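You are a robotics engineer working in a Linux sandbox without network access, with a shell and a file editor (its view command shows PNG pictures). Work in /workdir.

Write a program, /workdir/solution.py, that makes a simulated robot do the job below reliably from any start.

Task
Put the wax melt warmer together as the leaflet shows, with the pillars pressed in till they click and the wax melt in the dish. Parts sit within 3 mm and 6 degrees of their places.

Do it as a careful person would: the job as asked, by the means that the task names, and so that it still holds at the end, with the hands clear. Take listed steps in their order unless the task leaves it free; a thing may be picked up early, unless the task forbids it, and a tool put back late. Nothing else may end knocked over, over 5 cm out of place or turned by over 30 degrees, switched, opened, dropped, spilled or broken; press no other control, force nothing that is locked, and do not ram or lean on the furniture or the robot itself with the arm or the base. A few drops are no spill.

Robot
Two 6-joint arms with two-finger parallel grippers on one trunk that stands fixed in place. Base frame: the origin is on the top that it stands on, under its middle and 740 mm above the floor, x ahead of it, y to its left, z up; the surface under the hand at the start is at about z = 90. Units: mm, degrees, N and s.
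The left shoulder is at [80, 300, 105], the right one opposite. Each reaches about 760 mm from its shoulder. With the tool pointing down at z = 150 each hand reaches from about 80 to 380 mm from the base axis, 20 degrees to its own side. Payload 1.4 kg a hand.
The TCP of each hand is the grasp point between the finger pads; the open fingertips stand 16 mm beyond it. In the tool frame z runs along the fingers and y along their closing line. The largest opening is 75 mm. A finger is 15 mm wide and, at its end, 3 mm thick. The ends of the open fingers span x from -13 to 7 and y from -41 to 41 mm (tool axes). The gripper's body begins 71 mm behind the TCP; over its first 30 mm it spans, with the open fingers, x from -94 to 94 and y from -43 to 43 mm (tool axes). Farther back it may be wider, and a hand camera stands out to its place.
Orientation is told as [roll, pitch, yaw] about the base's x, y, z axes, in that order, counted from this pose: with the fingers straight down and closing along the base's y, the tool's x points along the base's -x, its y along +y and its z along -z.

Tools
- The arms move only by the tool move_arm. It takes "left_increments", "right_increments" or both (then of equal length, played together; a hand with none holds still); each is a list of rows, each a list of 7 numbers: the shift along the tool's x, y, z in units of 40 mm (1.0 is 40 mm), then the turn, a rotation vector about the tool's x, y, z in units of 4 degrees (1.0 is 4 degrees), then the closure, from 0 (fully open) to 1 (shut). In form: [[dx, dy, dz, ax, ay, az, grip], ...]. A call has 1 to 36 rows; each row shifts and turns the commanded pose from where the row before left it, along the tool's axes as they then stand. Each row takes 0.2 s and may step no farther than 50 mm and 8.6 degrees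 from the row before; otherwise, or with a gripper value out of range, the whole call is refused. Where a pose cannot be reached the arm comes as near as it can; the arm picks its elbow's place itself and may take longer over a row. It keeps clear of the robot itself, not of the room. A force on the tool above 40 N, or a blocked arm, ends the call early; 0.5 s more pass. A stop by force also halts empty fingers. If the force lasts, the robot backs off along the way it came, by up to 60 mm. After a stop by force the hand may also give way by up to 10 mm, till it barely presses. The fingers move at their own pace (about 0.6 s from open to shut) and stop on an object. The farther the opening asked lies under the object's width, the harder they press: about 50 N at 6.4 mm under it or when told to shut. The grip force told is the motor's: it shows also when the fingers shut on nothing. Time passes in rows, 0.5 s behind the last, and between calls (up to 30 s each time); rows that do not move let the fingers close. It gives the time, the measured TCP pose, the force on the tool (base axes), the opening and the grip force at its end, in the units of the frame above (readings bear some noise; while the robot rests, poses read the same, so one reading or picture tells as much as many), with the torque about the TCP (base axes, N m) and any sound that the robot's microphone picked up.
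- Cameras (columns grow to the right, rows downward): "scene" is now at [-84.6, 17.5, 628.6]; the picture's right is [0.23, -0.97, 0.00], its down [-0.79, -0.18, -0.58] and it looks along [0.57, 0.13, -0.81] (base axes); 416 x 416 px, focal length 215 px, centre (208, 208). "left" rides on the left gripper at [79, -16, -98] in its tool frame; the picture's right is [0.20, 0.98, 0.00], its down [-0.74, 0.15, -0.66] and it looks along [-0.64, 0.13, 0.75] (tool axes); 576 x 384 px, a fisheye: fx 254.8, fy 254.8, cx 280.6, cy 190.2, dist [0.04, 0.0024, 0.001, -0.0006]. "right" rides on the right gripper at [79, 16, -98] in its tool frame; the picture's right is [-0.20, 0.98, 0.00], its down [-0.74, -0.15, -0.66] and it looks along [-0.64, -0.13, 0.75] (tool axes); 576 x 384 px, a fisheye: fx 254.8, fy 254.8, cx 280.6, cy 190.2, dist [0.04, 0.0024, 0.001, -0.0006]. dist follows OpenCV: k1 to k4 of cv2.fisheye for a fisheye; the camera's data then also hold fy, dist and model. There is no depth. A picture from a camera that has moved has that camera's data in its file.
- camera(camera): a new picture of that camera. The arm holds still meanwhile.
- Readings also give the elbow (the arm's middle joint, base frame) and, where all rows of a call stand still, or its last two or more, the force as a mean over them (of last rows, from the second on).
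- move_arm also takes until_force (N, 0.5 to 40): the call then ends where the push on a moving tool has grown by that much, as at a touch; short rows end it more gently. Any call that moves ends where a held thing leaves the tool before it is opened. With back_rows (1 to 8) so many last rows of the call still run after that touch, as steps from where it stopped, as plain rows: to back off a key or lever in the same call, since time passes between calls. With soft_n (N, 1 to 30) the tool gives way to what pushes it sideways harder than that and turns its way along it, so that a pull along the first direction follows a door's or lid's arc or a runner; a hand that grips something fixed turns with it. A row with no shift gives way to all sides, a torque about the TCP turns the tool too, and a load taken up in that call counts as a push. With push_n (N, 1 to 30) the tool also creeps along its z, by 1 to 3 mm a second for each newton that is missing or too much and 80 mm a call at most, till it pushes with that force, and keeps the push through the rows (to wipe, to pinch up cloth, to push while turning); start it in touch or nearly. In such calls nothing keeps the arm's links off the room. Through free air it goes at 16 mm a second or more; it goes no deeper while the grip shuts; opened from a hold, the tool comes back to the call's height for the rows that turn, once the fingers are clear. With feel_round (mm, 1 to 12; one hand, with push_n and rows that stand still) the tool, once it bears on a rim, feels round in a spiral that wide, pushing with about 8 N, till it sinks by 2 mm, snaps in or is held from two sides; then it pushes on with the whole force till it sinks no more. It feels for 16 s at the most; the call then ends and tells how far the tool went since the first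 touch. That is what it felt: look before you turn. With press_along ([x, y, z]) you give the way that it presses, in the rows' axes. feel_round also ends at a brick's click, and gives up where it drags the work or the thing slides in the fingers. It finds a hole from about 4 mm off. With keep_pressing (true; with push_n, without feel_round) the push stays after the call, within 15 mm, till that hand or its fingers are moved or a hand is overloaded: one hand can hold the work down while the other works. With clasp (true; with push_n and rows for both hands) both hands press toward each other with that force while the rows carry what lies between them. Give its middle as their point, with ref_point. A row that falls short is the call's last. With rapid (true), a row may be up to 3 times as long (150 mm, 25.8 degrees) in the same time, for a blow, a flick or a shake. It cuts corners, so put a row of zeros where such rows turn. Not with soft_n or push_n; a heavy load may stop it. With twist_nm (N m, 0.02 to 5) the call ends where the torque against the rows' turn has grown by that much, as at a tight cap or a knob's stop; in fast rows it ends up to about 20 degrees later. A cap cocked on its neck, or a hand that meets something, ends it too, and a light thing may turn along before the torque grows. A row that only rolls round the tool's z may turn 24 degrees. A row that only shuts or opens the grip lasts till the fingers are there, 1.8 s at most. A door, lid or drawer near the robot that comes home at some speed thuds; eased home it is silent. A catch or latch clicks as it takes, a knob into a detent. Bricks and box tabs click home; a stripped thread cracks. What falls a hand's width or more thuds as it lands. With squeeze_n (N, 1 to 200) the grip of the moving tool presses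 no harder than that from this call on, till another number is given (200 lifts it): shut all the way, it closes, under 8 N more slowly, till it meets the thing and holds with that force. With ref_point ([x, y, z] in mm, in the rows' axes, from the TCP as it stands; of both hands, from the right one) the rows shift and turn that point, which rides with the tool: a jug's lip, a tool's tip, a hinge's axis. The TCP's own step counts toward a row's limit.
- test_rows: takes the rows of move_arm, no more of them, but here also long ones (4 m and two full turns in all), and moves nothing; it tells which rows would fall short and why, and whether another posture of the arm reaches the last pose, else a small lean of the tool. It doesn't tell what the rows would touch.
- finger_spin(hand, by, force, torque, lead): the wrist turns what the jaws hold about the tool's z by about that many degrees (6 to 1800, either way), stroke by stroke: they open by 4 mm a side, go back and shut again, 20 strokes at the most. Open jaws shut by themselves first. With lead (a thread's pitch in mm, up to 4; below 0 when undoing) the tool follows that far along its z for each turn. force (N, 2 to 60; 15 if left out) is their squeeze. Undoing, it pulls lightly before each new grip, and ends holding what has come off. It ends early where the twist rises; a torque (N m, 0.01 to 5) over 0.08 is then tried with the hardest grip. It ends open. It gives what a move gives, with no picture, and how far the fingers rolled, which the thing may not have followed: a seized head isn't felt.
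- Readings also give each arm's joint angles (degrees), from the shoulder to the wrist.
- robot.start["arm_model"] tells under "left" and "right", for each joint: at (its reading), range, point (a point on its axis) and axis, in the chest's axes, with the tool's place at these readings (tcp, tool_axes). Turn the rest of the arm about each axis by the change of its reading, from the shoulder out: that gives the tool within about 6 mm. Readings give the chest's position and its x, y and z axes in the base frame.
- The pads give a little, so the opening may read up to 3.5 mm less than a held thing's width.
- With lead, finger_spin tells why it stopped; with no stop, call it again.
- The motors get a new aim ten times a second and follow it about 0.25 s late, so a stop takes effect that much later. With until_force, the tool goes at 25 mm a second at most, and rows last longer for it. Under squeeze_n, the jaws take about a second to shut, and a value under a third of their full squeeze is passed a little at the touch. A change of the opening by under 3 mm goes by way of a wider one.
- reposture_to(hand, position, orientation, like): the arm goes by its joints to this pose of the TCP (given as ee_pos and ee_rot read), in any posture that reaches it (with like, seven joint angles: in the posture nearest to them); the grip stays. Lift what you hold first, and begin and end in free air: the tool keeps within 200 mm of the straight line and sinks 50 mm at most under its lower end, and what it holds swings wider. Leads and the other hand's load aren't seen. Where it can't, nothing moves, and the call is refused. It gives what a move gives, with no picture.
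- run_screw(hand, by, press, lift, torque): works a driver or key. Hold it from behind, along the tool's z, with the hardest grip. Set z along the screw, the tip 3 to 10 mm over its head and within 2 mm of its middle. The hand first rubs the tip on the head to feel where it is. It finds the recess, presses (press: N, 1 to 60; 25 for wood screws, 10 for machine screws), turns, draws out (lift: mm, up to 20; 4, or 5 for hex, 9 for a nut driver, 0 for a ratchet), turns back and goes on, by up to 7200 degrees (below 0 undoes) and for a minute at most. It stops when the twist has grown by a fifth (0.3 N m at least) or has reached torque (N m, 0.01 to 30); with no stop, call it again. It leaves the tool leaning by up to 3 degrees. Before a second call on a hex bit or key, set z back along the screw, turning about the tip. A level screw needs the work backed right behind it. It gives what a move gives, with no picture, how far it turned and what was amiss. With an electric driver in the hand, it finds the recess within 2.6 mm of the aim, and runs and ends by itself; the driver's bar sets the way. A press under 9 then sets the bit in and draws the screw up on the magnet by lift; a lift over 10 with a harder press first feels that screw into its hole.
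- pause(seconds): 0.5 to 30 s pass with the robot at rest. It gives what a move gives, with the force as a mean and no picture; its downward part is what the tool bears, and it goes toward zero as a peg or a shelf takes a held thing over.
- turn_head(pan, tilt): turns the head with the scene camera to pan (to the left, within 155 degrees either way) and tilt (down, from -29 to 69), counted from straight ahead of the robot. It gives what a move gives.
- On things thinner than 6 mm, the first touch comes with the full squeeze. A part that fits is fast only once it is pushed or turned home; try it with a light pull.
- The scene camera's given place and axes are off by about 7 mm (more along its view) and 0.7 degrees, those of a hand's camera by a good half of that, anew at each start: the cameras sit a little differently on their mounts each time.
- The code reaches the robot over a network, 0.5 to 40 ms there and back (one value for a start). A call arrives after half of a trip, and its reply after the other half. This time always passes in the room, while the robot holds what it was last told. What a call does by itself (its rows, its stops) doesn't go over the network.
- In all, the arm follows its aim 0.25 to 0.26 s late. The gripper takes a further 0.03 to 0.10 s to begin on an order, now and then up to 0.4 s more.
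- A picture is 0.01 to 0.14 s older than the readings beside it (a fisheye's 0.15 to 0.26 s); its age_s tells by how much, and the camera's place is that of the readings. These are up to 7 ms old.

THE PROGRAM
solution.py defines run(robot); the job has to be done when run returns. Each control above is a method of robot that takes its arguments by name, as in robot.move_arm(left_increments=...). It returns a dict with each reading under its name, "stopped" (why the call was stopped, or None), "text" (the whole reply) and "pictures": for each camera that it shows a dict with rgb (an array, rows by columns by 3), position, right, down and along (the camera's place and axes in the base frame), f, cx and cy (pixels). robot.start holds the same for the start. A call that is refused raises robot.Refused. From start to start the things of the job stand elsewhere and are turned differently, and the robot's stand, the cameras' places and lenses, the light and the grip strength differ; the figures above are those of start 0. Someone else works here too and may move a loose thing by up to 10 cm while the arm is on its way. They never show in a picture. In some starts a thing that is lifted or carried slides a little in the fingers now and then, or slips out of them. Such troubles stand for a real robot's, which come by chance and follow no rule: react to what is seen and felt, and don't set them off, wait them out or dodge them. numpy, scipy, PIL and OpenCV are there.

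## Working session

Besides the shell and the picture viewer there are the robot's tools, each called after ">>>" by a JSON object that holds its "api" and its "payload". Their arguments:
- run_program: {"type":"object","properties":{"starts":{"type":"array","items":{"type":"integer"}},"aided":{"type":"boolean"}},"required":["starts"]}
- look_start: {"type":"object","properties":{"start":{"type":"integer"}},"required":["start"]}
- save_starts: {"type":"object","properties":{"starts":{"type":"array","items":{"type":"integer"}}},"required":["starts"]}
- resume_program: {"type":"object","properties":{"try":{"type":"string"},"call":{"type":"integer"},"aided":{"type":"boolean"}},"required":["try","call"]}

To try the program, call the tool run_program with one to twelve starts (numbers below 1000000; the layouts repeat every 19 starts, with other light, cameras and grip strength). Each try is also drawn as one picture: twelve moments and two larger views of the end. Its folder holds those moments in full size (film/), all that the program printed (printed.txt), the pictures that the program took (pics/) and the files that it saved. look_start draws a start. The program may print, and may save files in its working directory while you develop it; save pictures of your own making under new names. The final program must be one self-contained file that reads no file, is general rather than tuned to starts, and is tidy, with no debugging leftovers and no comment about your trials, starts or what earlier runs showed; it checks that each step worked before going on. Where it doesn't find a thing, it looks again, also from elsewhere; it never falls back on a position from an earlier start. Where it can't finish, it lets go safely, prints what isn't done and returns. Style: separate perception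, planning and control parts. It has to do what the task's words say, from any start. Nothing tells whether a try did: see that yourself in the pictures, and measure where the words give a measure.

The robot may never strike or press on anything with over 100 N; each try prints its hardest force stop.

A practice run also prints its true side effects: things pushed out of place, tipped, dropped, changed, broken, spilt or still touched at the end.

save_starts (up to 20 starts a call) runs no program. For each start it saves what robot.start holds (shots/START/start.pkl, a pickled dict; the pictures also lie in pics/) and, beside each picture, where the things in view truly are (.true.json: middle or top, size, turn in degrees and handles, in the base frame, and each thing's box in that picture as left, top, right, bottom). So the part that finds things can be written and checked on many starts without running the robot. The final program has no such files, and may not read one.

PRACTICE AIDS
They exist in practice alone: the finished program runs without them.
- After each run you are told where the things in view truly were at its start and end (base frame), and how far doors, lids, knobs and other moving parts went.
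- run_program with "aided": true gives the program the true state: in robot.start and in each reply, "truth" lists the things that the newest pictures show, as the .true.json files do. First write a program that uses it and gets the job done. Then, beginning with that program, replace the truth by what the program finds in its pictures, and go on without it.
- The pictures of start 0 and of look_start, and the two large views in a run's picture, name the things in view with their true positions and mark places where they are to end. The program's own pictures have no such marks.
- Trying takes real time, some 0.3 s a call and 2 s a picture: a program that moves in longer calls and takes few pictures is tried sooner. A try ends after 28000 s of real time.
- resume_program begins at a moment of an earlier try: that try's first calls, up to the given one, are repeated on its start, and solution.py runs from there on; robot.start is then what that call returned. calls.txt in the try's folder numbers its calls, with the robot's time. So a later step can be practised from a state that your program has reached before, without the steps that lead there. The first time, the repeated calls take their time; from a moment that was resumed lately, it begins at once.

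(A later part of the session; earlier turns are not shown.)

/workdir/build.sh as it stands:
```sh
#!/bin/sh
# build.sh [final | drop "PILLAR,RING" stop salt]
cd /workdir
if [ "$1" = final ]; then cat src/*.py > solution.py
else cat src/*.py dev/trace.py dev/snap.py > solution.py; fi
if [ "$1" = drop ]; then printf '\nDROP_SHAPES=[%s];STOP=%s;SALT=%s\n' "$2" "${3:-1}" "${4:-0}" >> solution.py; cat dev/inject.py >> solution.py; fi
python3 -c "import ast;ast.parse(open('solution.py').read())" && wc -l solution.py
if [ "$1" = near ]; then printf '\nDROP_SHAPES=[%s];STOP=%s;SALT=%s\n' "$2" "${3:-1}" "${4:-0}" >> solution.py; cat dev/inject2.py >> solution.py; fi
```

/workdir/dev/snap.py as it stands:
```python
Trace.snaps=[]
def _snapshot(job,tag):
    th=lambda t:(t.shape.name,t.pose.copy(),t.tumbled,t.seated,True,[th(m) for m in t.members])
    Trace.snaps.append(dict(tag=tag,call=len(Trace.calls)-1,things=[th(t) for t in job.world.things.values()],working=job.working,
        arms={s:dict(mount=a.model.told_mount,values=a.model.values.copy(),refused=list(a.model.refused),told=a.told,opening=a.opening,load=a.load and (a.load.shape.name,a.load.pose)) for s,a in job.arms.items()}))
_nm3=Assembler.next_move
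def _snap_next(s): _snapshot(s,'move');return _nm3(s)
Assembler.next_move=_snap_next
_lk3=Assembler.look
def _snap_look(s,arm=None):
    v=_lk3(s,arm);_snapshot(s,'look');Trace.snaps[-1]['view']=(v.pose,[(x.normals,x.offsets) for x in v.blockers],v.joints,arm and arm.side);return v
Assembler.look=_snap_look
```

```bash
cd /workdir && cat src/e_world.py
```

```text
# ======================================================================================
# Perception: what stands where
# ======================================================================================

class Thing:
    """A part or a piece of furniture. If it stands on a holder, its pose is told in the holder's frame.

    A tumbled part need not stand upright, nor on the table. A faint one was surely found again just where
    it had been missed, so one poor view does not tell that it is gone.
    """

    def __init__(self, shape, where, holder=None, tumbled=False):
        self.shape, self.pose, self.holder, self.tumbled = shape, where, holder, tumbled
        self.members, self.spot, self.seated, self.faint = [], None, False, False

    @property
    def place(self):
        return self.holder.pose @ self.pose if self.holder else self.pose

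    @property
    def middle(self):
        return apply(self.place, self.shape.middle)

    def solids(self, without=None):
        return [part.shape.solid().placed(part.place) for part in [self] + self.members if part is not without]

    def edges(self, eye):
        """The edges of it and its members, in its frame, without those that they hide from each other."""
        parts = [(self.shape, np.eye(4))] + [(member.shape, member.pose) for member in self.members]
        solids = [shape.cover().placed(where) for shape, where in parts]
        rows = [self.shape.edges(eye, self.tumbled)]
        rows += [moved_edges(where, shape.in_seat(apply(inverse(where), eye))) for shape, where in parts[1:]]
        return np.vstack([own[~hidden(eye, own[:, :3], solids[:k] + solids[k + 1:], 1.5)]
                          for k, own in enumerate(rows)])


def unhidden(edges, solids, margin):
    """A function that gives those edges of a shape that no solid hides. Poses and solids are in a camera's frame."""
    def edges_at(where):
        rows = edges(inverse(where)[:3, 3])
        return rows[~hidden(np.zeros(3), apply(where, rows[:, :3]), solids, margin)]
    return edges_at


def levels_under(things, points):
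    """The heights at which what falls from these points would land: on the table, or on a thing's floor."""
    levels = np.zeros(len(points))
    for part in [part for thing in things if not thing.tumbled for part in [thing] + thing.members if part.shape.floor]:
        local, level = apply(inverse(part.place), points), part.place[2, 3] + part.shape.floor
        over = part.shape.solid().distance(local * (1.0, 1.0, 0.0) + (0.0, 0.0, part.shape.floor / 2)) < 0.0
        levels[over & (points[:, 2] > level) & (levels < level)] = level
    return levels


def tinted(view, shape, points):
    """Tells at which points the view shows a shape's tint."""
    if shape.tint is None:
        return np.ones(len(points), bool)
    colours = view.colours(view.pixels(points))
    return colours @ shape.tint[:3] < colours.mean(1) * (shape.tint.sum() - 0.12)


def score_attitudes(view, edges_at, points, attitudes, spacing):
    """Tries edges at points in attitudes, which are poses about a point with x toward the eye.

    Gives for each point the best score, the attitude that has it, and the bearing of the eye.
    """
    to_camera, toward = inverse(view.pose), view.pose[:3, 3] - points
    pixel = np.percentile(np.linalg.norm(toward, axis=1), 30) / view.focal
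    blur = float(np.clip(np.round(1.2 * spacing / pixel) / 2, 0.6, 4.0))
    bearings = np.degrees(np.arctan2(toward[:, 1], toward[:, 0]))
    facing = to_camera[:3, :3] @ Rotation.from_euler("z", bearings[:, None], degrees=True).as_matrix()
    typical_eye = np.array([np.median(np.hypot(toward[:, 0], toward[:, 1])), 0.0, np.median(toward[:, 2])])
    scores = []
    for attitude in attitudes:
        rows = edges_at(apply(inverse(attitude), typical_eye))
        rows = moved_edges(attitude, rows[::len(rows) // 45 + 1])
        scores.append(edge_scores(view, rows, facing, apply(to_camera, points), blur))
    return np.max(scores, 0), np.argmax(scores, 0), bearings


def score_places(view, shape, centres):
    """How well a shape fits the view when it stands at each of centres, and its best yaw there."""
    scores, yaws = np.zeros(len(centres)), np.zeros(len(centres))
    tried = tinted(view, shape, centres + (0, 0, shape.height))
    if tried.any():
        attitudes = [upright(0, 0, 0, angle) for angle in shape.turns]
        scores[tried], best, bearings = score_attitudes(view, shape.outline, centres[tried], attitudes,
                                                        max(shape.spacing, shape.lever / 25.0))
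        yaws[tried] = bearings + np.take(shape.turns, best)
    if shape is not LEAFLET:
        likely = scores > 0.1
        around = direction(np.arange(0.0, 360.0, 22.5)) * (shape.radius + 10.0) + shape.middle
        scores[likely] *= np.minimum(view.bare(view.pixels(centres[likely, None] + around)).mean(1) / 0.75, 1.0)
    return scores, yaws


class Hunt:
    """Searches some views for a part that may lie anyhow: each view makes guesses, and all of them judge.

    The part rests on something level, or leans on something, or is caught off the table by other parts.
    """

    GUESSES, SHAKES, FARTHEST, LEAST_MERIT, SURE_MERIT = 2, 500, 480.0, 0.25, 0.42

    def __init__(self, views, shape, things):
        self.views, self.shape, self.things = views, shape, things
        self.solids = [solid for thing in things for solid in thing.solids()]
        self.catchers = [solid for thing in things if thing.shape not in (LEAFLET, SILL) for solid in thing.solids()]
        self.spacing = float(np.clip(shape.radius / 6.0, 3.5, 7.0))

    def best(self, centre, reach):
        """The merit and the pose of the best find near a point."""
        grid = square_grid(reach, self.spacing) + (centre[0], centre[1], 0.0)
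        grid = grid[within_reach(grid) & (np.linalg.norm((grid - centre)[:, :2], axis=1) < reach)]
        finds = []
        for resting in (True, False):
            trials = [self._trial(grid, tilt, resting) for tilt in self.shape.tilts if tilt % 90 == 0 or not resting]
            shaken = [(self._shake(guess, view, resting), view)
                      for view in self.views for guess in self._guesses(view, trials)]
            for find, view in sorted(shaken, key=lambda entry: -entry[0][0])[:1]:
                middle = apply(find[1], [self.shape.middle])
                standing = upright(*middle[0, :2], *levels_under(self.things, middle))
                others = [find[1] @ self.shape.flip] + [standing, standing @ self.shape.flip] * resting
                finds += [find] + [self._shake(other, view, resting) for other in others]
        return max(finds, key=lambda find: find[0], default=(0.0, None))

    def _trial(self, grid, tilt, resting):
        """The attitudes of one tilt, and the places where the part's middle may then be."""
        shape, size = self.shape, max(self.shape.radius, self.shape.height / 2)
        swing = max(shape.radius, shape.height) / 2 * np.sin(np.radians(tilt))
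        count = int(np.pi * swing / self.spacing * (2.0 if swing < 30.0 else 1.0)) + 1
        attitudes = [pose(rotation=turn(2, 360.0 * k / count) @ turn(1, tilt)) @ pose(-shape.middle)
                     for k in range(count)]
        floor = -shape.lowest(attitudes[0])
        heights = np.arange(floor + 20.0 * (tilt % 90 == 0), 150.0, 30.0)
        middles = np.vstack([grid + (0, 0, height) for height in heights])
        if resting:
            middles = np.c_[grid[:, :2], floor + levels_under(self.things, grid + (0, 0, 200.0))]
        gaps = gaps_to(self.solids, middles)
        propped = np.where(middles[:, 2] > floor + 1.0, gaps_to(self.catchers, middles), gaps) < 0.8 * size
        return attitudes, middles[(gaps > 0.0) & (resting | propped)]

    def _guesses(self, view, trials):
        eye, around, tried = view.pose[:3, 3], self.solids + view.blockers_placed(), []
        for attitudes, middles in trials:
            near = np.linalg.norm(middles - eye, axis=1) < self.FARTHEST
            middles = middles[near & view.shows(view.pixels(middles))]
            middles = middles[tinted(view, self.shape, middles) & view.busy(middles, self.shape.radius + 5.0)]
            middles = middles[~hidden(eye, middles, around, 0.0)]
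            if len(middles):
                scores, best, bearings = score_attitudes(view, lambda eye: self.shape.edges(eye, True), middles,
                                                         attitudes, self.spacing)
                tried += [(scores[k], middles[k], upright(*middles[k], bearings[k]) @ attitudes[best[k]])
                          for k in np.argsort(-scores)[:300] if scores[k] > 0.15]
        for _ in range(self.GUESSES):
            if tried:
                _, middle, where = max(tried, key=lambda guess: guess[0])
                yield where
                aside = np.cross([guess[1] - eye for guess in tried], unit(middle - eye))
                tried = list(itertools.compress(tried, np.linalg.norm(aside, axis=1) > 0.7 * self.shape.radius + 8.0))

    def _shake(self, where, source, resting):
        """Shakes a pose ever less, on the table or along the line of sight. Gives its merit and where it settles."""
        random, shape, points = np.random.default_rng(0), self.shape, self.shape.points()
        ray = unit(apply(where, shape.middle) - source.pose[:3, 3])
        for size, blur in ((1.0, 2.5), (0.7, 2.0), (0.45, 1.5), (0.25, 1.5), (0.12, 1.5)):
            noise = random.normal(0.0, size, (self.SHAKES, 6))
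            if resting:
                shifts, turns = noise[:, :3] * (5.0, 5.0, 0.5), np.outer(noise[:, 3], where[2, :3])
            else:
                shifts, turns = 2.5 * noise[:, :3] + np.outer(18.0 * noise[:, 5], ray), noise[:, 3:]
            turns = Rotation.from_rotvec(turns * (12.0, 12.0, 0.0), degrees=True)
            rotations, middles = where[:3, :3] @ turns.as_matrix(), apply(where, shape.middle) + shifts
            positions = middles - rotations @ shape.middle
            sunk = np.maximum(-2.0 - positions[:, 2] - (rotations[:, 2] @ points.T).min(1), 0.0)
            scores = self._scores(where, rotations, positions, blur) - 0.03 * sunk
            best = np.argsort(scores)[-4:]
            where = pose(middles[best].mean(0), where[:3, :3] @ turns[best].mean().as_matrix()) @ pose(-shape.middle)
        gap = gaps_to(self.solids, apply(where, points)).min()
        propped = (gap if shape.lowest(where) < 12.0 else gaps_to(self.catchers, apply(where, points)).min()) < 6.0
        return float(scores.max()) * (0.5 if gap < -9.0 else 1.0 if resting else 0.88 if propped else 0.5), where

    def _scores(self, where, rotations, positions, blur):
        """How well poses near a given one meet all views, the nearer ones counting more."""
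        total, weights = np.zeros(len(positions)), 0.3
        for view in self.views:
            eye, to_camera = view.pose[:3, 3], inverse(view.pose)
            rows = self.shape.edges(apply(inverse(where), eye), True)
            points = apply(where, rows[:, :3])
            shown = view.shows(view.pixels(points)) & ~hidden(eye, points, self.solids + view.blockers_placed(), 1.5)
            if shown.sum() >= 10:
                weight, rows = shown.mean() * min(250.0 / np.linalg.norm(where[:3, 3] - eye), 1.0) ** 2, rows[shown]
                total += weight * edge_scores(view, rows[::len(rows) // 50 + 1], to_camera[:3, :3] @ rotations,
                                              apply(to_camera, positions), blur)
                weights += weight
        return total / weights


def within_reach(points):
    """Tells which points of the table lie before the robot and could be reached by an arm."""
    reach = np.min([np.linalg.norm(points[:, :2] - shoulder(side)[:2], axis=1) for side in SIDES], 0)
    return (reach > 70.0) & (reach < 680.0) & (points[:, 0] > 20.0) & (np.hypot(points[:, 0], points[:, 1]) > 70.0)


class World:
    """Keeps the things, finds them in views and learns the robot's errors from each sighting."""

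    GOOD_SHARE, SURE_SHARE, GOOD_COUNT, MOST_SURPRISE = 0.55, 0.78, 16, 5.0

    def __init__(self, cameras):
        self.things, self.calibration = {}, Calibration(cameras)

    def solids(self, without=None):
        return [solid for thing in self.things.values() for solid in thing.solids(without)]

    def add(self, part):
        if part.holder:
            part.holder.members.append(part)
        else:
            self.things[part.shape] = part

    def remove(self, part):
        if part.holder:
            part.holder.members.remove(part)
        else:
            del self.things[part.shape]

    def parts(self, shape):
        return [part for thing in self.things.values() for part in [thing] + thing.members if part.shape is shape]

    def place(self, view):
        view.pose = view.camera.place(view)[0]

    def sight_fingers(self, view, opening):
        """Learns from the open fingers in a view how the camera sits on its hand."""
        expected, covariance = self.calibration.expect(view, None)
        rows = finger_edges(inverse(expected)[:3, 3], opening)
        places = np.vstack([square_grid(10.0, 1.25) + (0, 0, depth) for depth in range(-15, 16, 3)]) + expected[:3, 3]
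        scores = edge_scores(view, rows, np.broadcast_to(expected[:3, :3], (len(places), 3, 3)), places, 2.5)
        fit = Fit(view, lambda where: rows, expected, covariance, pose(places[scores.argmax()], expected[:3, :3]))
        if fit.share < 0.8 or fit.surprise > self.MOST_SURPRISE:
            return False
        self.calibration.add(view, None, fit)
        return True

    def sight_held(self, view, load):
        """Fits a part in the fingers, also if it has slid or turned there. Gives the fit, if any."""
        shape, to_camera, carry = load.shape, inverse(view.camera.mount), adjoint(inverse(load.gripped))
        around = view.fingers + [solid.placed(inverse(view.pose)) for solid in self.solids()]
        edges_at = unhidden(shape.edges, around, 0.5)

        def fitted(expected, spread):
            return Fit(view, edges_at, expected, (carry * np.square(spread)) @ carry.T,
                       reaches=(3, 3, 2, 2), tolerance=shape.tolerance)

        def merit(fit):
            return fit.share - 0.012 * np.linalg.norm((fit.pose - still.pose)[:3] @ np.r_[shape.middle, 1.0])

        still = fit = fitted(to_camera @ load.gripped, load.spread)
        rows = edges_at(still.pose)
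        inside = apply(view.pose @ still.pose, rows[:, :3] - 2.5 * rows[:, 6:9])
        stayed = shape.tint is not None and still.share > 0.4 and tinted(view, shape, inside).mean() > 0.78
        for far in (False, True):
            for guess in self._slips(view, load, edges_at, far):
                other = fitted(guess, load.spread * (1.0 + far))
                clear = other.count > 1.1 * still.count + 2 and other.share > (self.SURE_SHARE if far else 0.62)
                if clear and merit(other) > merit(fit) and self._good(other):
                    fit = other
            if stayed or still.share > self.SURE_SHARE:
                break
        if not self._good(fit):
            return None
        load.pose = view.camera.mount @ fit.pose
        load.gripped = load.gripped if fit is still else load.pose
        return fit

    @staticmethod
    def _slips(view, load, edges_at, far):
        """The likeliest poses, in the camera's frame, of a part that sank and turned in the fingers a little or far."""
        to_camera, pinch = inverse(view.camera.mount), pose((0.0, 0.0, 10.0))
        down = -(view.pose @ to_camera)[2, :3] * (1.0, 0.0, 1.0)
        steps = np.array(list(itertools.product(np.arange(-3.0, 3.1), np.arange(-3.0, 3.1), np.arange(-14.0, 14.1))))
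        sinks = np.arange(0.0, load.shape.height / 4 + 8.0, 7.0) * (-1.0 if load.borne else 1.0)
        sinks, angles = (sinks, (0.0, -29.0, 29.0)) if far else (sinks[:2], (0.0,))
        tried = []
        for sink, angle in itertools.product(sinks, angles):
            slips = steps + (sink, 0.0, angle)
            slid = np.tile(pinch, (len(slips), 1, 1))
            slid[:, :3, :3] = Rotation.from_euler("y", slips[:, 2:], degrees=True).as_matrix()
            slid[:, :3, 3] += np.outer(slips[:, 0], down) + np.outer(slips[:, 1], np.cross((0, 1, 0), down))
            seen = to_camera @ slid @ inverse(pinch) @ load.gripped
            rows = edges_at(seen[len(seen) // 2])
            if len(rows) >= 20:
                scores = edge_scores(view, rows, seen[:, :3, :3], seen[:, :3, 3], 1.0)
                scores = scores - np.abs(slips) @ (0.003, 0.012, 0.003)
                tried.append((scores.max(), seen[scores.argmax()]))
        return [where for _, where in sorted(tried, key=lambda trial: -trial[0])[:5]]

    def sight_member(self, view, member):
        """Fits one member on its own, just after its holder was sighted. Gives its pose in the holder's frame."""
        to_camera = inverse(view.pose)
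        around = [solid.placed(to_camera) for solid in self.solids(without=member)] + view.blockers
        middle = apply(to_camera @ member.place, (0.0, 0.0, member.shape.height - 1.0))
        around = [solid for solid in around if solid.distance(middle) > 0.0 or isinstance(solid, Cup)]
        edges_at, expected = unhidden(member.shape.in_seat, around, 1.5), to_camera @ member.place
        for start, spread in ((expected, (1.0, 1.0, 0.4, 0.4, 0.4, 1.0)),
                              (self._slide(view, edges_at, expected, 10.0), (5.0, 5.0, 1.5, 2.0, 2.0, 2.0))):
            fit = Fit(view, edges_at, expected, np.diag(spread) ** 2, start, tolerance=member.shape.tolerance)
            if self._good(fit):
                return inverse(member.holder.pose) @ view.pose @ fit.pose
        return None

    def _good(self, fit):
        return fit.share >= self.GOOD_SHARE and fit.count >= self.GOOD_COUNT and fit.surprise <= self.MOST_SURPRISE

    def locate(self, view, thing):
        """Finds a thing in a view, where it was or wherever nearby it has been moved to."""
        if self.sight(view, thing):
            return True
        if thing.tumbled:
            others = [other for other in self.things.values() if other is not thing]
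            hunt = Hunt([self.unexplained(view, thing)], thing.shape, others)
            merit, where = hunt.best(thing.middle, 120.0)
            return (merit > Hunt.SURE_MERIT and bool(self.sight(view, thing, where))) or thing.faint
        return bool(self.discover([view], thing.shape, 2.0, centre=thing.pose[:3, 3], reach=150.0, slack=0.0))

    def hunt(self, views, shape, centre, leniency):
        """Searches the views for a part that may lie anyhow: near a point, and in doubt all over the table."""
        hunt = Hunt([self.unexplained(view) for view in views], shape, list(self.things.values()))
        merit, where = hunt.best(centre, 200.0)
        if merit < Hunt.SURE_MERIT:
            farther, elsewhere = hunt.best(centre, 700.0)
            merit, where = (farther, elsewhere) if farther > merit + 0.06 else (merit, where)
        if merit * leniency >= Hunt.LEAST_MERIT:
            part = Thing(shape, where, tumbled=True)
            part.faint = merit > Hunt.SURE_MERIT and np.linalg.norm((part.middle - centre)[:2]) < 6.0
            self.add(part)

    def unexplained(self, view, sought=None):
        """A view without the edges of the things whose places are known."""
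        self.place(view)
        edges = [moved_edges(thing.pose, self.visible_edges(view, thing)(inverse(view.pose) @ thing.pose))
                 for thing in self.things.values() if thing is not sought]
        return view.without(np.vstack([np.zeros((0, 14))] + edges)[:, :3])

    def sight_landmarks(self, view):
        """Learns from the things at rest in a view where its camera is."""
        for thing in self.things.values():
            at_rest = thing.spot and not thing.tumbled
            if at_rest and thing.shape is not LEAFLET and view.shows(view.pixels(thing.middle)):
                self.sight(view, thing)
                thing.pose = thing.spot.pose

    def find_sill(self, view):
        """Searches a view for the edge of a window sill that runs aslant near the robot, and takes the nearest."""
        places = np.array([upright(0, 0, 0, angle) @ pose((offset, 0.0, 0.0))
                           for offset in np.arange(360.0, 540.0, 2.0) for angle in np.arange(-60.0, -29.0, 1.5)])
        seen = inverse(view.pose) @ places
        scores = edge_scores(view, SILL.outline(None), seen[:, :3, :3], seen[:, :3, 3], 1.0)
        if scores.max() > SILL.least_merit:
            self.add(Thing(SILL, places[np.argmax(scores - 0.002 * np.linalg.norm(places[:, :3, 3], axis=1))]))

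    def take_stock(self, views, shape, leniency):
        """Finds a shape in views from all round: where it was, near there, or anywhere on the table."""
        views = [view for view in views if shape is not LEAFLET or view.joints is None]
        thing, found = self.things.get(shape), False
        if thing:
            nearest = sorted(views, key=lambda view: np.linalg.norm(view.pose[:3, 3] - thing.pose[:3, 3]))
            found = (sum(self.sight(view, thing) is not None for view in nearest) >= min(len(views) - 1, 2)
                     or self.discover(views, shape, 2.0, centre=thing.pose[:3, 3], reach=150.0, slack=shape.slack))
        if not found:
            self.discover(views, shape, leniency, slack=shape.slack)
        for thing in self.things.values():
            thing.pose = thing.spot.pose if thing.spot else thing.pose

    def discover(self, views, shape, leniency=1.0, **region):
        """Searches the views for a shape and keeps the first find that bears a closer fit."""
        for merit, where in self.search(views, shape, **region):
            if merit * leniency < shape.least_merit:
                break
            thing = self.things.get(shape) or Thing(shape, where)
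            if shape is RACK and shape not in self.things:
                thing.members = [Thing(PILLAR, slot, thing) for slot in RACK.slots]
            yaw = bearing(thing.pose[:2, 0])
            if len(shape.turns) > 1:
                yaw += wrap(bearing(where[:2, 0]) - yaw, shape.period)
            where = upright(where[0, 3], where[1, 3], 0.0, yaw)
            found = False
            for view in sorted(views, key=lambda view: np.linalg.norm(view.pose[:3, 3] - where[:3, 3])):
                found = self.sight(view, thing, None if found else where) is not None or found
            if found:
                self.things[shape], thing.pose = thing, thing.spot.pose if len(views) > 1 else thing.pose
                return thing
        return None

    def search(self, views, shape, centre=(350.0, 50.0, 0.0), reach=560.0, slack=6.0):
        """The likeliest places of a shape on the table, over all views, as scores and poses."""
        grid = square_grid(reach, shape.spacing) + (centre[0], centre[1], 0.0)
        side, grow = int(round(len(grid) ** 0.5)), 2 * int(slack / shape.spacing) + 1
        others = [solid for thing in self.things.values() if thing.shape is not shape for solid in thing.solids()]
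        free = np.flatnonzero(within_reach(grid))
        for solid in others:
            free = free[solid.distance(grid[free] + (0, 0, 4.0)) > -2.0]
        total, count, best, yaws, first, second = np.zeros((6, len(grid)))
        for view in views:
            self.place(view)
            tops = grid[free] + (0, 0, shape.height)
            shown = view.shows(view.pixels(tops))
            seen = free[shown][~hidden(view.pose[:3, 3], tops[shown], others + view.blockers_placed(), 2.0)]
            scores = np.zeros(len(grid))
            scores[seen], turned = score_places(view, shape, grid[seen])
            yaws[seen] = np.where(scores[seen] > best[seen], turned, yaws[seen])
            best = np.maximum(best, scores)
            scores = cv2.dilate(scores.reshape(side, side), np.ones((grow, grow))).ravel()
            first, second = np.maximum(first, scores), np.maximum(second, np.minimum(first, scores))
            total[seen] += scores[seen]
            count[seen] += 1
        merit, found = (total / (count + 0.3) + np.where(count > 1, second, 0.7 * first)) / 2, []
        while len(found) < 4 and merit.max() > 0.1:
            away = np.linalg.norm(grid - grid[merit.argmax()], axis=1)
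            index = np.argmax(np.where(away <= 1.5 * slack + shape.spacing, best, 0.0))
            found.append((float(merit.max()), upright(*grid[index], yaws[index])))
            merit[away < shape.radius + 2 * slack + 10.0] = 0.0
        return found

    def visible_edges(self, view, thing):
        """A function that gives the edges of a thing that the view can show at a pose in its frame."""
        to_camera = inverse(view.pose)
        solids = [solid.placed(to_camera) for other in self.things.values() if other is not thing
                  for solid in other.solids()]
        return unhidden(thing.edges, solids + view.blockers, 2.5)

    def sight(self, view, thing, guess=None):
        """Fits a thing near its last place, or near guess, and notes where it is. Gives the fit, if any."""
        self.place(view)
        shape, edges_at = thing.shape, self.visible_edges(view, thing)
        known, last = (thing.spot, thing.pose) if guess is None else (None, guess)
        likely = known or Spot(shape, last, 4.0, None if thing.tumbled else 0.0)
        expected, covariance = self.calibration.expect(view, likely)
        start = self._slide(view, edges_at, expected, np.clip(3 * np.sqrt(covariance[:3, :3].trace()), 6.0, 60.0))
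        if start is None:
            return None
        if thing.tumbled:
            start = self._tumble(view, shape, edges_at, start)
        if shape.period:
            start = self._spin(view, thing, edges_at, start)
        level, aloft = 0.0, False
        if thing.tumbled:
            level = levels_under(self.things.values(), apply(last, [shape.middle]))[0] * (shape.lowest(last) > 10.0)
            aloft = shape.lowest(view.pose @ start) > level + 25.0
        spots = [known] * bool(known) + [Spot(shape, view.pose @ start, 40.0, level)] * (not aloft)
        for spot in spots + [Spot(shape, view.pose @ start, 15.0, None)] * thing.tumbled:
            expected, covariance = self.calibration.expect(view, spot)
            fit = Fit(view, edges_at, expected, covariance, start if shape.period else spun_like(start, expected),
                      tolerance=shape.tolerance)
            if self._good(fit):
                self.calibration.add(view, spot, fit)
                self.place(view)
                thing.spot, thing.pose = spot, view.pose @ fit.pose
                return fit
        return None

    @staticmethod
    def _slide(view, edges_at, where, reach):
        """Slides a pose over the table to where its edges meet the picture best."""
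        rows = edges_at(where)
        if len(rows) < 12:
            return None
        pixel = np.linalg.norm(where[:3, 3]) / view.focal
        blur = 1.5 if reach < 15 * pixel else 2.5
        places = where[:3, 3] + square_grid(reach, max(blur * pixel * 0.8, reach / 25)) @ view.pose[:3, :3]
        scores = edge_scores(view, rows[::len(rows) // 120 + 1],
                             np.broadcast_to(where[:3, :3], (len(places), 3, 3)), places, blur)
        return pose(places[scores.argmax()], where[:3, :3])

    @staticmethod
    def _tumble(view, shape, edges_at, where):
        """Lets a pose tilt freely, but not sink into the table. A pillar is also tried end over end."""
        fits = [Fit(view, edges_at, start, np.diag([8.0, 8.0, 8.0, 10.0, 10.0, 0.1]) ** 2, reaches=(7, 6, 5, 4, 3, 2),
                    tolerance=shape.tolerance) for start in (where, where @ shape.flip)[:1 + (shape is PILLAR)]]
        best = max(fits, key=lambda fit: fit.count * (1.7 - 0.7 / max(fit.share, 0.1)) + 3.0 * (fit is fits[0]))
        return best.pose if shape.lowest(view.pose @ best.pose) > -9.0 else where

    @staticmethod
    def _spin(view, thing, edges_at, where):
        """Turns a pose to the yaw at which its edges meet the picture best."""
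        if thing.shape in (BASE, RING):
            where = Fit(view, edges_at, where, np.diag([5.0, 5.0, 3.0, 1.0, 1.0, 0.1]) ** 2, reaches=(4, 3)).pose
        half = 60.0 if thing.shape in (BASE, RING) else 12.0
        eye = inverse(where)[:3, 3]
        rows = [thing.shape.marks(eye) if half > 12 else thing.shape.edges(eye)]
        rows += [moved_edges(member.pose, member.shape.edges(apply(inverse(member.pose), eye)))
                 for member in thing.members if member.shape is PILLAR]
        angles = np.arange(-half, half, 1.0)
        spins = where[:3, :3] @ Rotation.from_euler("z", angles[:, None], degrees=True).as_matrix()
        scores = edge_scores(view, np.vstack(rows), spins, np.broadcast_to(where[:3, 3], (len(angles), 3)), 1.0)
        spun = pose(where[:3, 3], spins[np.argmax(scores - 0.03 * np.abs(angles) / half)])
        return max((spun, where),
                   key=lambda at: edge_scores(view, edges_at(at), at[None, :3, :3], at[None, :3, 3], 1.0)[0])
```

```bash
cd /workdir && diff -r src old/src_032 && ./build.sh && cat lg.py | head -40
```

```text
2694 solution.py
"""lg.py start [from_pattern] [lines] : compact log"""
import sys,glob,re
d=sys.argv[1]
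if not d.startswith('runs'): d=sorted(glob.glob(f'/workdir/runs/*_start{d}'))[-1]
lines=open(d+'/dev.txt').read().split('\n')
pat=sys.argv[2] if len(sys.argv)>2 else '== fit_part'
n=int(sys.argv[3]) if len(sys.argv)>3 else 60
i=next(k for k,l in enumerate(lines) if re.search(pat,l))
for l in [l for l in lines[i:] if ' picture ' not in l][:n]:
    l=re.sub(r' +',' ',l).replace('move_arm ','').replace("'until_force'",'uf').replace('the force on the tool changed by as much as was asked','FORCE').replace('[ ','[').replace(' ]',']')
    print(l[:170])
```

>>> {"api": "run_program", "payload": {"starts": [320,321,322,323,324,325,326,327,328,329,330,331]}}

```text
start 320: the program ran to its end; ended at 310 s after 246 calls; force stops 0; side effects: none; picture: runs/033_start320/film.png
truly, at the start (base frame, mm): slate base middle [325.0, 163.0, 11.0], turned 159.0 degrees; tealight middle [600.0, 328.0, 8.0], turned 161.0 degrees; dish ring middle [156.0, 2.0, 5.0], turned 52.0 degrees; melt dish middle [311.0, -28.0, 16.0], turned -137.0 degrees; wax melt middle [443.0, 294.0, 10.0], turned 89.0 degrees; brass pillar middle [562.0, 224.0, 60.0], turned -131.0 degrees; brass pillar middle [532.0, 190.0, 60.0], turned -131.0 degrees; brass pillar middle [503.0, 156.0, 60.0], turned -131.0 degrees; pillar rack middle [532.0, 190.0, 11.0], turned -131.0 degrees; warmer leaflet middle [718.0, 129.0, 133.0], turned -134.0 degrees; second window handle middle [555.0, -263.0, 487.0], turned to 0.0 degrees (shut 0.0, open 90.0)
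truly, at the end (base frame, mm): slate base middle [325.0, 164.0, 11.0], turned 159.0 degrees; tealight middle [326.0, 163.0, 25.0], turned 130.0 degrees; dish ring middle [325.0, 163.0, 105.0], turned 39.0 degrees; melt dish middle [326.0, 163.0, 114.0], turned -111.0 degrees; wax melt middle [325.0, 164.0, 123.0], turned 61.0 degrees; brass pillar middle [298.0, 197.0, 60.0], turned -146.0 degrees; brass pillar middle [310.0, 123.0, 60.0], turned -154.0 degrees
truly, parts that move: second window handle turns from 0 (shut) to 90 (open) degrees: 0 at the start, 0 to 0 on the way, 0 at the end
The warmer is put together.

start 321: the program ran to its end; ended at 373 s after 309 calls; force stops 0; side effects: none; picture: runs/033_start321/film.png
truly, at the start (base frame, mm): slate base middle [169.0, -97.0, 11.0], turned -110.0 degrees; tealight middle [175.0, 115.0, 8.0], turned -33.0 degrees; dish ring middle [421.0, -81.0, 5.0], turned 125.0 degrees; melt dish middle [342.0, -269.0, 16.0], turned 119.0 degrees; wax melt middle [264.0, 174.0, 10.0], turned 145.0 degrees; brass pillar middle [372.0, 224.0, 60.0], turned -87.0 degrees; brass pillar middle [375.0, 179.0, 60.0], turned -87.0 degrees; brass pillar middle [377.0, 134.0, 60.0], turned -87.0 degrees; warmer leaflet middle [551.0, 236.0, 133.0], turned -92.0 degrees; pillar rack middle [375.0, 179.0, 11.0], turned -87.0 degrees
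truly, at the end (base frame, mm): slate base middle [169.0, -97.0, 11.0], turned -110.0 degrees; tealight middle [170.0, -98.0, 25.0], turned -45.0 degrees; dish ring middle [170.0, -97.0, 105.0], turned 131.0 degrees; melt dish middle [170.0, -97.0, 114.0], turned 173.0 degrees; wax melt middle [169.0, -97.0, 123.0], turned 140.0 degrees; brass pillar middle [210.0, -111.0, 60.0], turned -159.0 degrees; brass pillar middle [137.0, -125.0, 60.0], turned -162.0 degrees; brass pillar middle [162.0, -55.0, 60.0], turned -134.0 degrees
The warmer is put together.

start 322: the program ran to its end; ended at 347 s after 291 calls; force stops 0; side effects: none; picture: runs/033_start322/film.png
truly, at the start (base frame, mm): slate base middle [380.0, 177.0, 11.0], turned -125.0 degrees; tealight middle [216.0, 420.0, 8.0], turned 179.0 degrees; dish ring middle [183.0, 182.0, 5.0], turned -133.0 degrees; melt dish middle [234.0, 13.0, 16.0], turned 28.0 degrees; wax melt middle [257.0, 349.0, 10.0], turned -45.0 degrees; brass pillar middle [538.0, 370.0, 60.0], turned -144.0 degrees; brass pillar middle [501.0, 344.0, 60.0], turned -144.0 degrees; brass pillar middle [465.0, 317.0, 60.0], turned -144.0 degrees; second window handle middle [555.0, -193.0, 487.0], turned to 0.0 degrees (shut 0.0, open 90.0); pillar rack middle [501.0, 344.0, 11.0], turned -144.0 degrees
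truly, at the end (base frame, mm): slate base middle [380.0, 177.0, 11.0], turned -125.0 degrees; tealight middle [380.0, 178.0, 25.0], turned 103.0 degrees; dish ring middle [381.0, 177.0, 105.0], turned -125.0 degrees; melt dish middle [381.0, 178.0, 114.0], turned 66.0 degrees; wax melt middle [381.0, 178.0, 123.0], turned -110.0 degrees; brass pillar middle [341.0, 159.0, 60.0], turned -179.0 degrees; brass pillar middle [384.0, 220.0, 60.0], turned 179.0 degrees; brass pillar middle [416.0, 152.0, 60.0], turned 176.0 degrees; pillar rack middle [501.0, 344.0, 11.0], turned -144.0 degrees; second window handle middle [555.0, -193.0, 487.0], turned to 0.0 degrees (shut 0.0, open 90.0)
truly, parts that move: second window handle turns from 0 (shut) to 90 (open) degrees: 0 at the start, 0 to 0 on the way, 0 at the end
The warmer is put together.

start 323: the program ran to its end; ended at 338 s after 254 calls; force stops 0; side effects: none; picture: runs/033_start323/film.png
truly, at the start (base frame, mm): slate base middle [151.0, 174.0, 11.0], turned -15.0 degrees; tealight middle [440.0, 365.0, 8.0], turned 94.0 degrees; dish ring middle [289.0, 40.0, 5.0], turned -89.0 degrees; melt dish middle [500.0, -48.0, 16.0], turned 100.0 degrees; wax melt middle [337.0, 184.0, 10.0], turned 149.0 degrees; brass pillar middle [501.0, 282.0, 60.0], turned -105.0 degrees; brass pillar middle [489.0, 238.0, 60.0], turned -105.0 degrees; brass pillar middle [478.0, 195.0, 60.0], turned -105.0 degrees; pillar rack middle [489.0, 238.0, 11.0], turned -105.0 degrees; warmer leaflet middle [672.0, 183.0, 133.0], turned -135.0 degrees; second window handle middle [555.0, -263.0, 487.0], turned to 0.0 degrees (shut 0.0, open 90.0)
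truly, at the end (base frame, mm): slate base middle [151.0, 174.0, 11.0], turned -15.0 degrees; dish ring middle [152.0, 174.0, 105.0], turned -136.0 degrees; melt dish middle [152.0, 175.0, 114.0], turned 164.0 degrees; wax melt middle [151.0, 174.0, 123.0], turned 145.0 degrees; brass pillar middle [163.0, 215.0, 60.0], turned -100.0 degrees; brass pillar middle [110.0, 163.0, 60.0], turned -126.0 degrees; second window handle middle [555.0, -263.0, 487.0], turned to 0.0 degrees (shut 0.0, open 90.0)
truly, parts that move: second window handle turns from 0 (shut) to 90 (open) degrees: 0 at the start, 0 to 0 on the way, 0 at the end
The warmer is put together.

start 324: the program ran to its end; ended at 628 s after 417 calls; force stops 0; side effects: none; picture: runs/033_start324/film.png
truly, at the start (base frame, mm): slate base middle [207.0, 450.0, 11.0], turned -92.0 degrees; tealight middle [312.0, 339.0, 8.0], turned -91.0 degrees; dish ring middle [257.0, 147.0, 5.0], turned 153.0 degrees; melt dish middle [158.0, -30.0, 16.0], turned 49.0 degrees; wax melt middle [476.0, 384.0, 10.0], turned 151.0 degrees; brass pillar middle [423.0, 332.0, 60.0], turned -134.0 degrees; brass pillar middle [392.0, 300.0, 60.0], turned -134.0 degrees; brass pillar middle [361.0, 267.0, 60.0], turned -134.0 degrees; pillar rack middle [392.0, 300.0, 11.0], turned -134.0 degrees; warmer leaflet middle [635.0, 183.0, 133.0], turned -149.0 degrees; second window handle middle [555.0, -193.0, 487.0], turned to 0.0 degrees (shut 0.0, open 90.0)
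truly, at the end (base frame, mm): slate base middle [207.0, 450.0, 11.0], turned -93.0 degrees; dish ring middle [207.0, 450.0, 105.0], turned -93.0 degrees; melt dish middle [207.0, 451.0, 114.0], turned 160.0 degrees; wax melt middle [206.0, 450.0, 123.0], turned -176.0 degrees; brass pillar middle [183.0, 414.0, 60.0], turned -83.0 degrees; pillar rack middle [392.0, 300.0, 11.0], turned -134.0 degrees; warmer leaflet middle [635.0, 183.0, 133.0], turned -149.0 degrees; second window handle middle [555.0, -193.0, 487.0], turned to 0.0 degrees (shut 0.0, open 90.0)
truly, parts that move: second window handle turns from 0 (shut) to 90 (open) degrees: 0 at the start, 0 to 0 on the way, 0 at the end
Trouble: the dish ring has moved.
Trouble: the dish ring slipped out of the fingers.
Trouble: the melt dish slipped out of the fingers.
The warmer is put together.

start 325: the program ran to its end; ended at 321 s after 271 calls; force stops 0; side effects: none; picture: runs/033_start325/film.png
truly, at the start (base frame, mm): slate base middle [311.0, 166.0, 11.0], turned -61.0 degrees; tealight middle [337.0, 357.0, 8.0], turned -148.0 degrees; dish ring middle [177.0, 44.0, 5.0], turned 76.0 degrees; melt dish middle [412.0, -20.0, 16.0], turned -37.0 degrees; wax melt middle [252.0, 405.0, 10.0], turned -4.0 degrees; brass pillar middle [480.0, 308.0, 60.0], turned -130.0 degrees; brass pillar middle [451.0, 273.0, 60.0], turned -130.0 degrees; brass pillar middle [423.0, 239.0, 60.0], turned -130.0 degrees; pillar rack middle [451.0, 273.0, 11.0], turned -130.0 degrees
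truly, at the end (base frame, mm): slate base middle [311.0, 166.0, 11.0], turned -61.0 degrees; tealight middle [310.0, 167.0, 25.0], turned 171.0 degrees; dish ring middle [311.0, 166.0, 105.0], turned 59.0 degrees; melt dish middle [311.0, 166.0, 114.0], turned -8.0 degrees; wax melt middle [310.0, 167.0, 123.0], turned -62.0 degrees; brass pillar middle [274.0, 188.0, 60.0], turned -158.0 degrees; brass pillar middle [310.0, 123.0, 60.0], turned -161.0 degrees; brass pillar middle [348.0, 187.0, 60.0], turned -141.0 degrees; second window handle middle [555.0, -263.0, 487.0], turned to 0.0 degrees (shut 0.0, open 90.0)
truly, parts that move: second window handle turns from 0 (shut) to 90 (open) degrees: 0 at the start, 0 to 0 on the way, 0 at the end
The warmer is put together.

start 326: the program ran to its end; ended at 310 s after 251 calls; force stops 0; side effects: none; picture: runs/033_start326/film.png
truly, at the start (base frame, mm): slate base middle [348.0, 259.0, 11.0], turned -125.0 degrees; tealight middle [630.0, 414.0, 8.0], turned -39.0 degrees; dish ring middle [198.0, 110.0, 5.0], turned -105.0 degrees; melt dish middle [318.0, -79.0, 16.0], turned 165.0 degrees; wax melt middle [427.0, -35.0, 10.0], turned -83.0 degrees; brass pillar middle [500.0, 400.0, 60.0], turned -131.0 degrees; brass pillar middle [471.0, 366.0, 60.0], turned -131.0 degrees; brass pillar middle [442.0, 331.0, 60.0], turned -131.0 degrees; pillar rack middle [471.0, 366.0, 11.0], turned -131.0 degrees; second window handle middle [590.0, -228.0, 487.0], turned to 0.0 degrees (shut 0.0, open 90.0)
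truly, at the end (base frame, mm): slate base middle [348.0, 259.0, 11.0], turned -125.0 degrees; dish ring middle [348.0, 259.0, 105.0], turned -125.0 degrees; melt dish middle [347.0, 259.0, 114.0], turned -147.0 degrees; wax melt middle [348.0, 260.0, 123.0], turned -49.0 degrees; brass pillar middle [309.0, 241.0, 60.0], turned -158.0 degrees; brass pillar middle [352.0, 302.0, 60.0], turned -154.0 degrees; pillar rack middle [471.0, 366.0, 11.0], turned -131.0 degrees
truly, parts that move: second window handle turns from 0 (shut) to 90 (open) degrees: 0 at the start, 0 to 0 on the way, 0 at the end
The warmer is put together.

start 327: the program ran to its end; ended at 662 s after 472 calls; force stops 0; side effects: none; picture: runs/033_start327/film.png
truly, at the start (base frame, mm): slate base middle [239.0, 226.0, 11.0], turned -123.0 degrees; tealight middle [246.0, 367.0, 8.0], turned -132.0 degrees; dish ring middle [150.0, 38.0, 5.0], turned 54.0 degrees; melt dish middle [395.0, 47.0, 16.0], turned 35.0 degrees; wax melt middle [467.0, 151.0, 10.0], turned -97.0 degrees; brass pillar middle [471.0, 282.0, 60.0], turned -159.0 degrees; brass pillar middle [429.0, 266.0, 60.0], turned -159.0 degrees; brass pillar middle [387.0, 250.0, 60.0], turned -159.0 degrees; pillar rack middle [429.0, 266.0, 11.0], turned -159.0 degrees; warmer leaflet middle [701.0, 136.0, 133.0], turned -136.0 degrees; second window handle middle [555.0, -263.0, 487.0], turned to 0.0 degrees (shut 0.0, open 90.0)
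truly, at the end (base frame, mm): slate base middle [238.0, 226.0, 11.0], turned -123.0 degrees; dish ring middle [239.0, 226.0, 105.0], turned 117.0 degrees; melt dish middle [239.0, 227.0, 114.0], turned 49.0 degrees; wax melt middle [239.0, 227.0, 123.0], turned -100.0 degrees; brass pillar middle [200.0, 207.0, 60.0], turned -148.0 degrees; brass pillar middle [241.0, 269.0, 60.0], turned 128.0 degrees; pillar rack middle [429.0, 266.0, 11.0], turned -159.0 degrees
truly, parts that move: second window handle turns from 0 (shut) to 90 (open) degrees: 0 at the start, 0 to 0 on the way, 0 at the end
Trouble: the slate base is not where it was.
Trouble: the brass pillar does not go into its place.
Trouble: the place of the brass pillar is out of the left hand's reach.
Trouble: the brass pillar is not where it was.
The warmer is put together.

start 328: the program ran to its end; ended at 337 s after 290 calls; force stops 0; side effects: none; picture: runs/033_start328/film.png
truly, at the start (base frame, mm): slate base middle [341.0, 222.0, 11.0], turned 168.0 degrees; tealight middle [310.0, 80.0, 8.0], turned 16.0 degrees; dish ring middle [198.0, -22.0, 5.0], turned -115.0 degrees; melt dish middle [357.0, -100.0, 16.0], turned 53.0 degrees; wax melt middle [327.0, 411.0, 10.0], turned -146.0 degrees; brass pillar middle [550.0, 320.0, 60.0], turned -166.0 degrees; brass pillar middle [506.0, 309.0, 60.0], turned -166.0 degrees; brass pillar middle [463.0, 298.0, 60.0], turned -166.0 degrees; pillar rack middle [506.0, 309.0, 11.0], turned -166.0 degrees; warmer leaflet middle [660.0, 108.0, 133.0], turned -141.0 degrees; second window handle middle [590.0, -228.0, 487.0], turned to 0.0 degrees (shut 0.0, open 90.0)
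truly, at the end (base frame, mm): slate base middle [341.0, 222.0, 11.0], turned 168.0 degrees; tealight middle [340.0, 222.0, 25.0], turned 42.0 degrees; dish ring middle [341.0, 222.0, 105.0], turned -72.0 degrees; melt dish middle [342.0, 222.0, 114.0], turned 91.0 degrees; wax melt middle [340.0, 222.0, 123.0], turned 176.0 degrees; brass pillar middle [309.0, 251.0, 60.0], turned -179.0 degrees; brass pillar middle [332.0, 180.0, 60.0], turned 170.0 degrees
truly, parts that move: second window handle turns from 0 (shut) to 90 (open) degrees: 0 at the start, 0 to 0 on the way, 0 at the end
The warmer is put together.

start 329: the program ran to its end; ended at 447 s after 349 calls; force stops 0; side effects: none; picture: runs/033_start329/film.png
truly, at the start (base frame, mm): slate base middle [506.0, -217.0, 11.0], turned 83.0 degrees; tealight middle [269.0, 335.0, 8.0], turned 54.0 degrees; dish ring middle [240.0, -50.0, 5.0], turned 96.0 degrees; melt dish middle [379.0, -81.0, 16.0], turned -122.0 degrees; wax melt middle [374.0, 395.0, 10.0], turned 94.0 degrees; brass pillar middle [378.0, 211.0, 60.0], turned -63.0 degrees; brass pillar middle [399.0, 171.0, 60.0], turned -63.0 degrees; brass pillar middle [419.0, 131.0, 60.0], turned -63.0 degrees; pillar rack middle [399.0, 171.0, 11.0], turned -63.0 degrees; warmer leaflet middle [617.0, 309.0, 133.0], turned -89.0 degrees
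truly, at the end (base frame, mm): slate base middle [507.0, -217.0, 11.0], turned 83.0 degrees; tealight middle [506.0, -217.0, 25.0], turned -91.0 degrees; dish ring middle [507.0, -217.0, 105.0], turned 83.0 degrees; melt dish middle [508.0, -216.0, 114.0], turned -146.0 degrees; wax melt middle [507.0, -217.0, 123.0], turned -69.0 degrees; brass pillar middle [464.0, -212.0, 60.0], turned -109.0 degrees; brass pillar middle [524.0, -256.0, 60.0], turned -112.0 degrees; brass pillar middle [532.0, -182.0, 60.0], turned -103.0 degrees; pillar rack middle [397.0, 170.0, 11.0], turned -62.0 degrees; warmer leaflet middle [617.0, 309.0, 133.0], turned -89.0 degrees
truly, parts that move: second window handle turns from 0 (shut) to 90 (open) degrees: 0 at the start, 0 to 0 on the way, 0 at the end
The warmer is put together.

start 330: the program ran to its end; ended at 312 s after 259 calls; force stops 0; side effects: none; picture: runs/033_start330/film.png
truly, at the start (base frame, mm): slate base middle [328.0, 232.0, 11.0], turned 142.0 degrees; tealight middle [297.0, 380.0, 8.0], turned 55.0 degrees; dish ring middle [253.0, 109.0, 5.0], turned -131.0 degrees; melt dish middle [392.0, 6.0, 16.0], turned -92.0 degrees; wax melt middle [181.0, 444.0, 10.0], turned -96.0 degrees; brass pillar middle [561.0, 348.0, 60.0], turned -135.0 degrees; brass pillar middle [529.0, 316.0, 60.0], turned -135.0 degrees; brass pillar middle [497.0, 284.0, 60.0], turned -135.0 degrees; second window handle middle [555.0, -193.0, 487.0], turned to 0.0 degrees (shut 0.0, open 90.0); pillar rack middle [529.0, 316.0, 11.0], turned -135.0 degrees
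truly, at the end (base frame, mm): slate base middle [328.0, 232.0, 11.0], turned 142.0 degrees; tealight middle [327.0, 233.0, 25.0], turned 22.0 degrees; dish ring middle [328.0, 233.0, 105.0], turned -98.0 degrees; melt dish middle [329.0, 233.0, 114.0], turned -65.0 degrees; wax melt middle [329.0, 233.0, 123.0], turned 169.0 degrees; brass pillar middle [312.0, 272.0, 60.0], turned -147.0 degrees; brass pillar middle [302.0, 198.0, 60.0], turned -175.0 degrees; brass pillar middle [371.0, 226.0, 60.0], turned -176.0 degrees; second window handle middle [555.0, -193.0, 487.0], turned to 0.0 degrees (shut 0.0, open 90.0)
truly, parts that move: second window handle turns from 0 (shut) to 90 (open) degrees: 0 at the start, 0 to 0 on the way, 0 at the end
The warmer is put together.

start 331: the program ran to its end; ended at 353 s after 290 calls; force stops 0; side effects: none; picture: runs/033_start331/film.png
truly, at the start (base frame, mm): slate base middle [378.0, 426.0, 11.0], turned 133.0 degrees; tealight middle [243.0, 180.0, 8.0], turned -80.0 degrees; dish ring middle [191.0, 22.0, 5.0], turned 170.0 degrees; melt dish middle [381.0, -64.0, 16.0], turned 176.0 degrees; wax melt middle [632.0, 328.0, 10.0], turned -138.0 degrees; brass pillar middle [394.0, 253.0, 60.0], turned -153.0 degrees; brass pillar middle [354.0, 232.0, 60.0], turned -153.0 degrees; brass pillar middle [314.0, 212.0, 60.0], turned -153.0 degrees; pillar rack middle [354.0, 232.0, 11.0], turned -153.0 degrees; warmer leaflet middle [635.0, 109.0, 133.0], turned -136.0 degrees; second window handle middle [555.0, -263.0, 487.0], turned to 0.0 degrees (shut 0.0, open 90.0)
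truly, at the end (base frame, mm): slate base middle [378.0, 426.0, 11.0], turned 133.0 degrees; tealight middle [378.0, 427.0, 25.0], turned 51.0 degrees; dish ring middle [378.0, 426.0, 105.0], turned -107.0 degrees; melt dish middle [378.0, 427.0, 114.0], turned -113.0 degrees; wax melt middle [379.0, 426.0, 123.0], turned -118.0 degrees; brass pillar middle [346.0, 397.0, 60.0], turned -127.0 degrees; brass pillar middle [368.0, 468.0, 60.0], turned -126.0 degrees; pillar rack middle [354.0, 232.0, 11.0], turned -153.0 degrees
truly, parts that move: second window handle turns from 0 (shut) to 90 (open) degrees: 0 at the start, 0 to 0 on the way, 0 at the end
The warmer is put together.
```

```bash
cd /workdir && grep -n -i "trouble\|^==" runs/033_start327/dev.txt | cut -c1-160 | head -90
```

```text
1:== survey
78:== fit_part tealight
80:== take left tealight tealight
96:== put left tealight
117:== fit_part brass pillar
119:== take left brass pillar brass pillar
135:== put left brass pillar
164:== fit_part brass pillar
166:== take left brass pillar brass pillar
182:== put left brass pillar
193:!! TROUBLE the slate base is not where it was
194:== survey
260:== fit_part brass pillar
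261:== put left brass pillar
364:!! TROUBLE the brass pillar does not go into its place
365:== survey
430:== fit_part brass pillar
431:== put left brass pillar
437:!! TROUBLE the place of the brass pillar is out of the left hand's reach
438:== survey
503:== fit_part brass pillar
504:== lay_down left brass pillar
522:== lose brass pillar
523:!! TROUBLE the brass pillar is not where it was
524:== survey
587:== hunt brass pillar  
643:== fit_part brass pillar
645:== take left brass pillar brass pillar
662:== put left brass pillar
684:== fit_part brass pillar
686:== take left brass pillar brass pillar
702:== put left brass pillar
724:== fit_part dish ring
726:== take left dish ring dish ring
742:== put left dish ring
763:== fit_part melt dish
765:== take left melt dish melt dish
781:== put left melt dish
802:== fit_part wax melt
804:== take left wax melt wax melt
820:== put left wax melt
847:== withdraw
```

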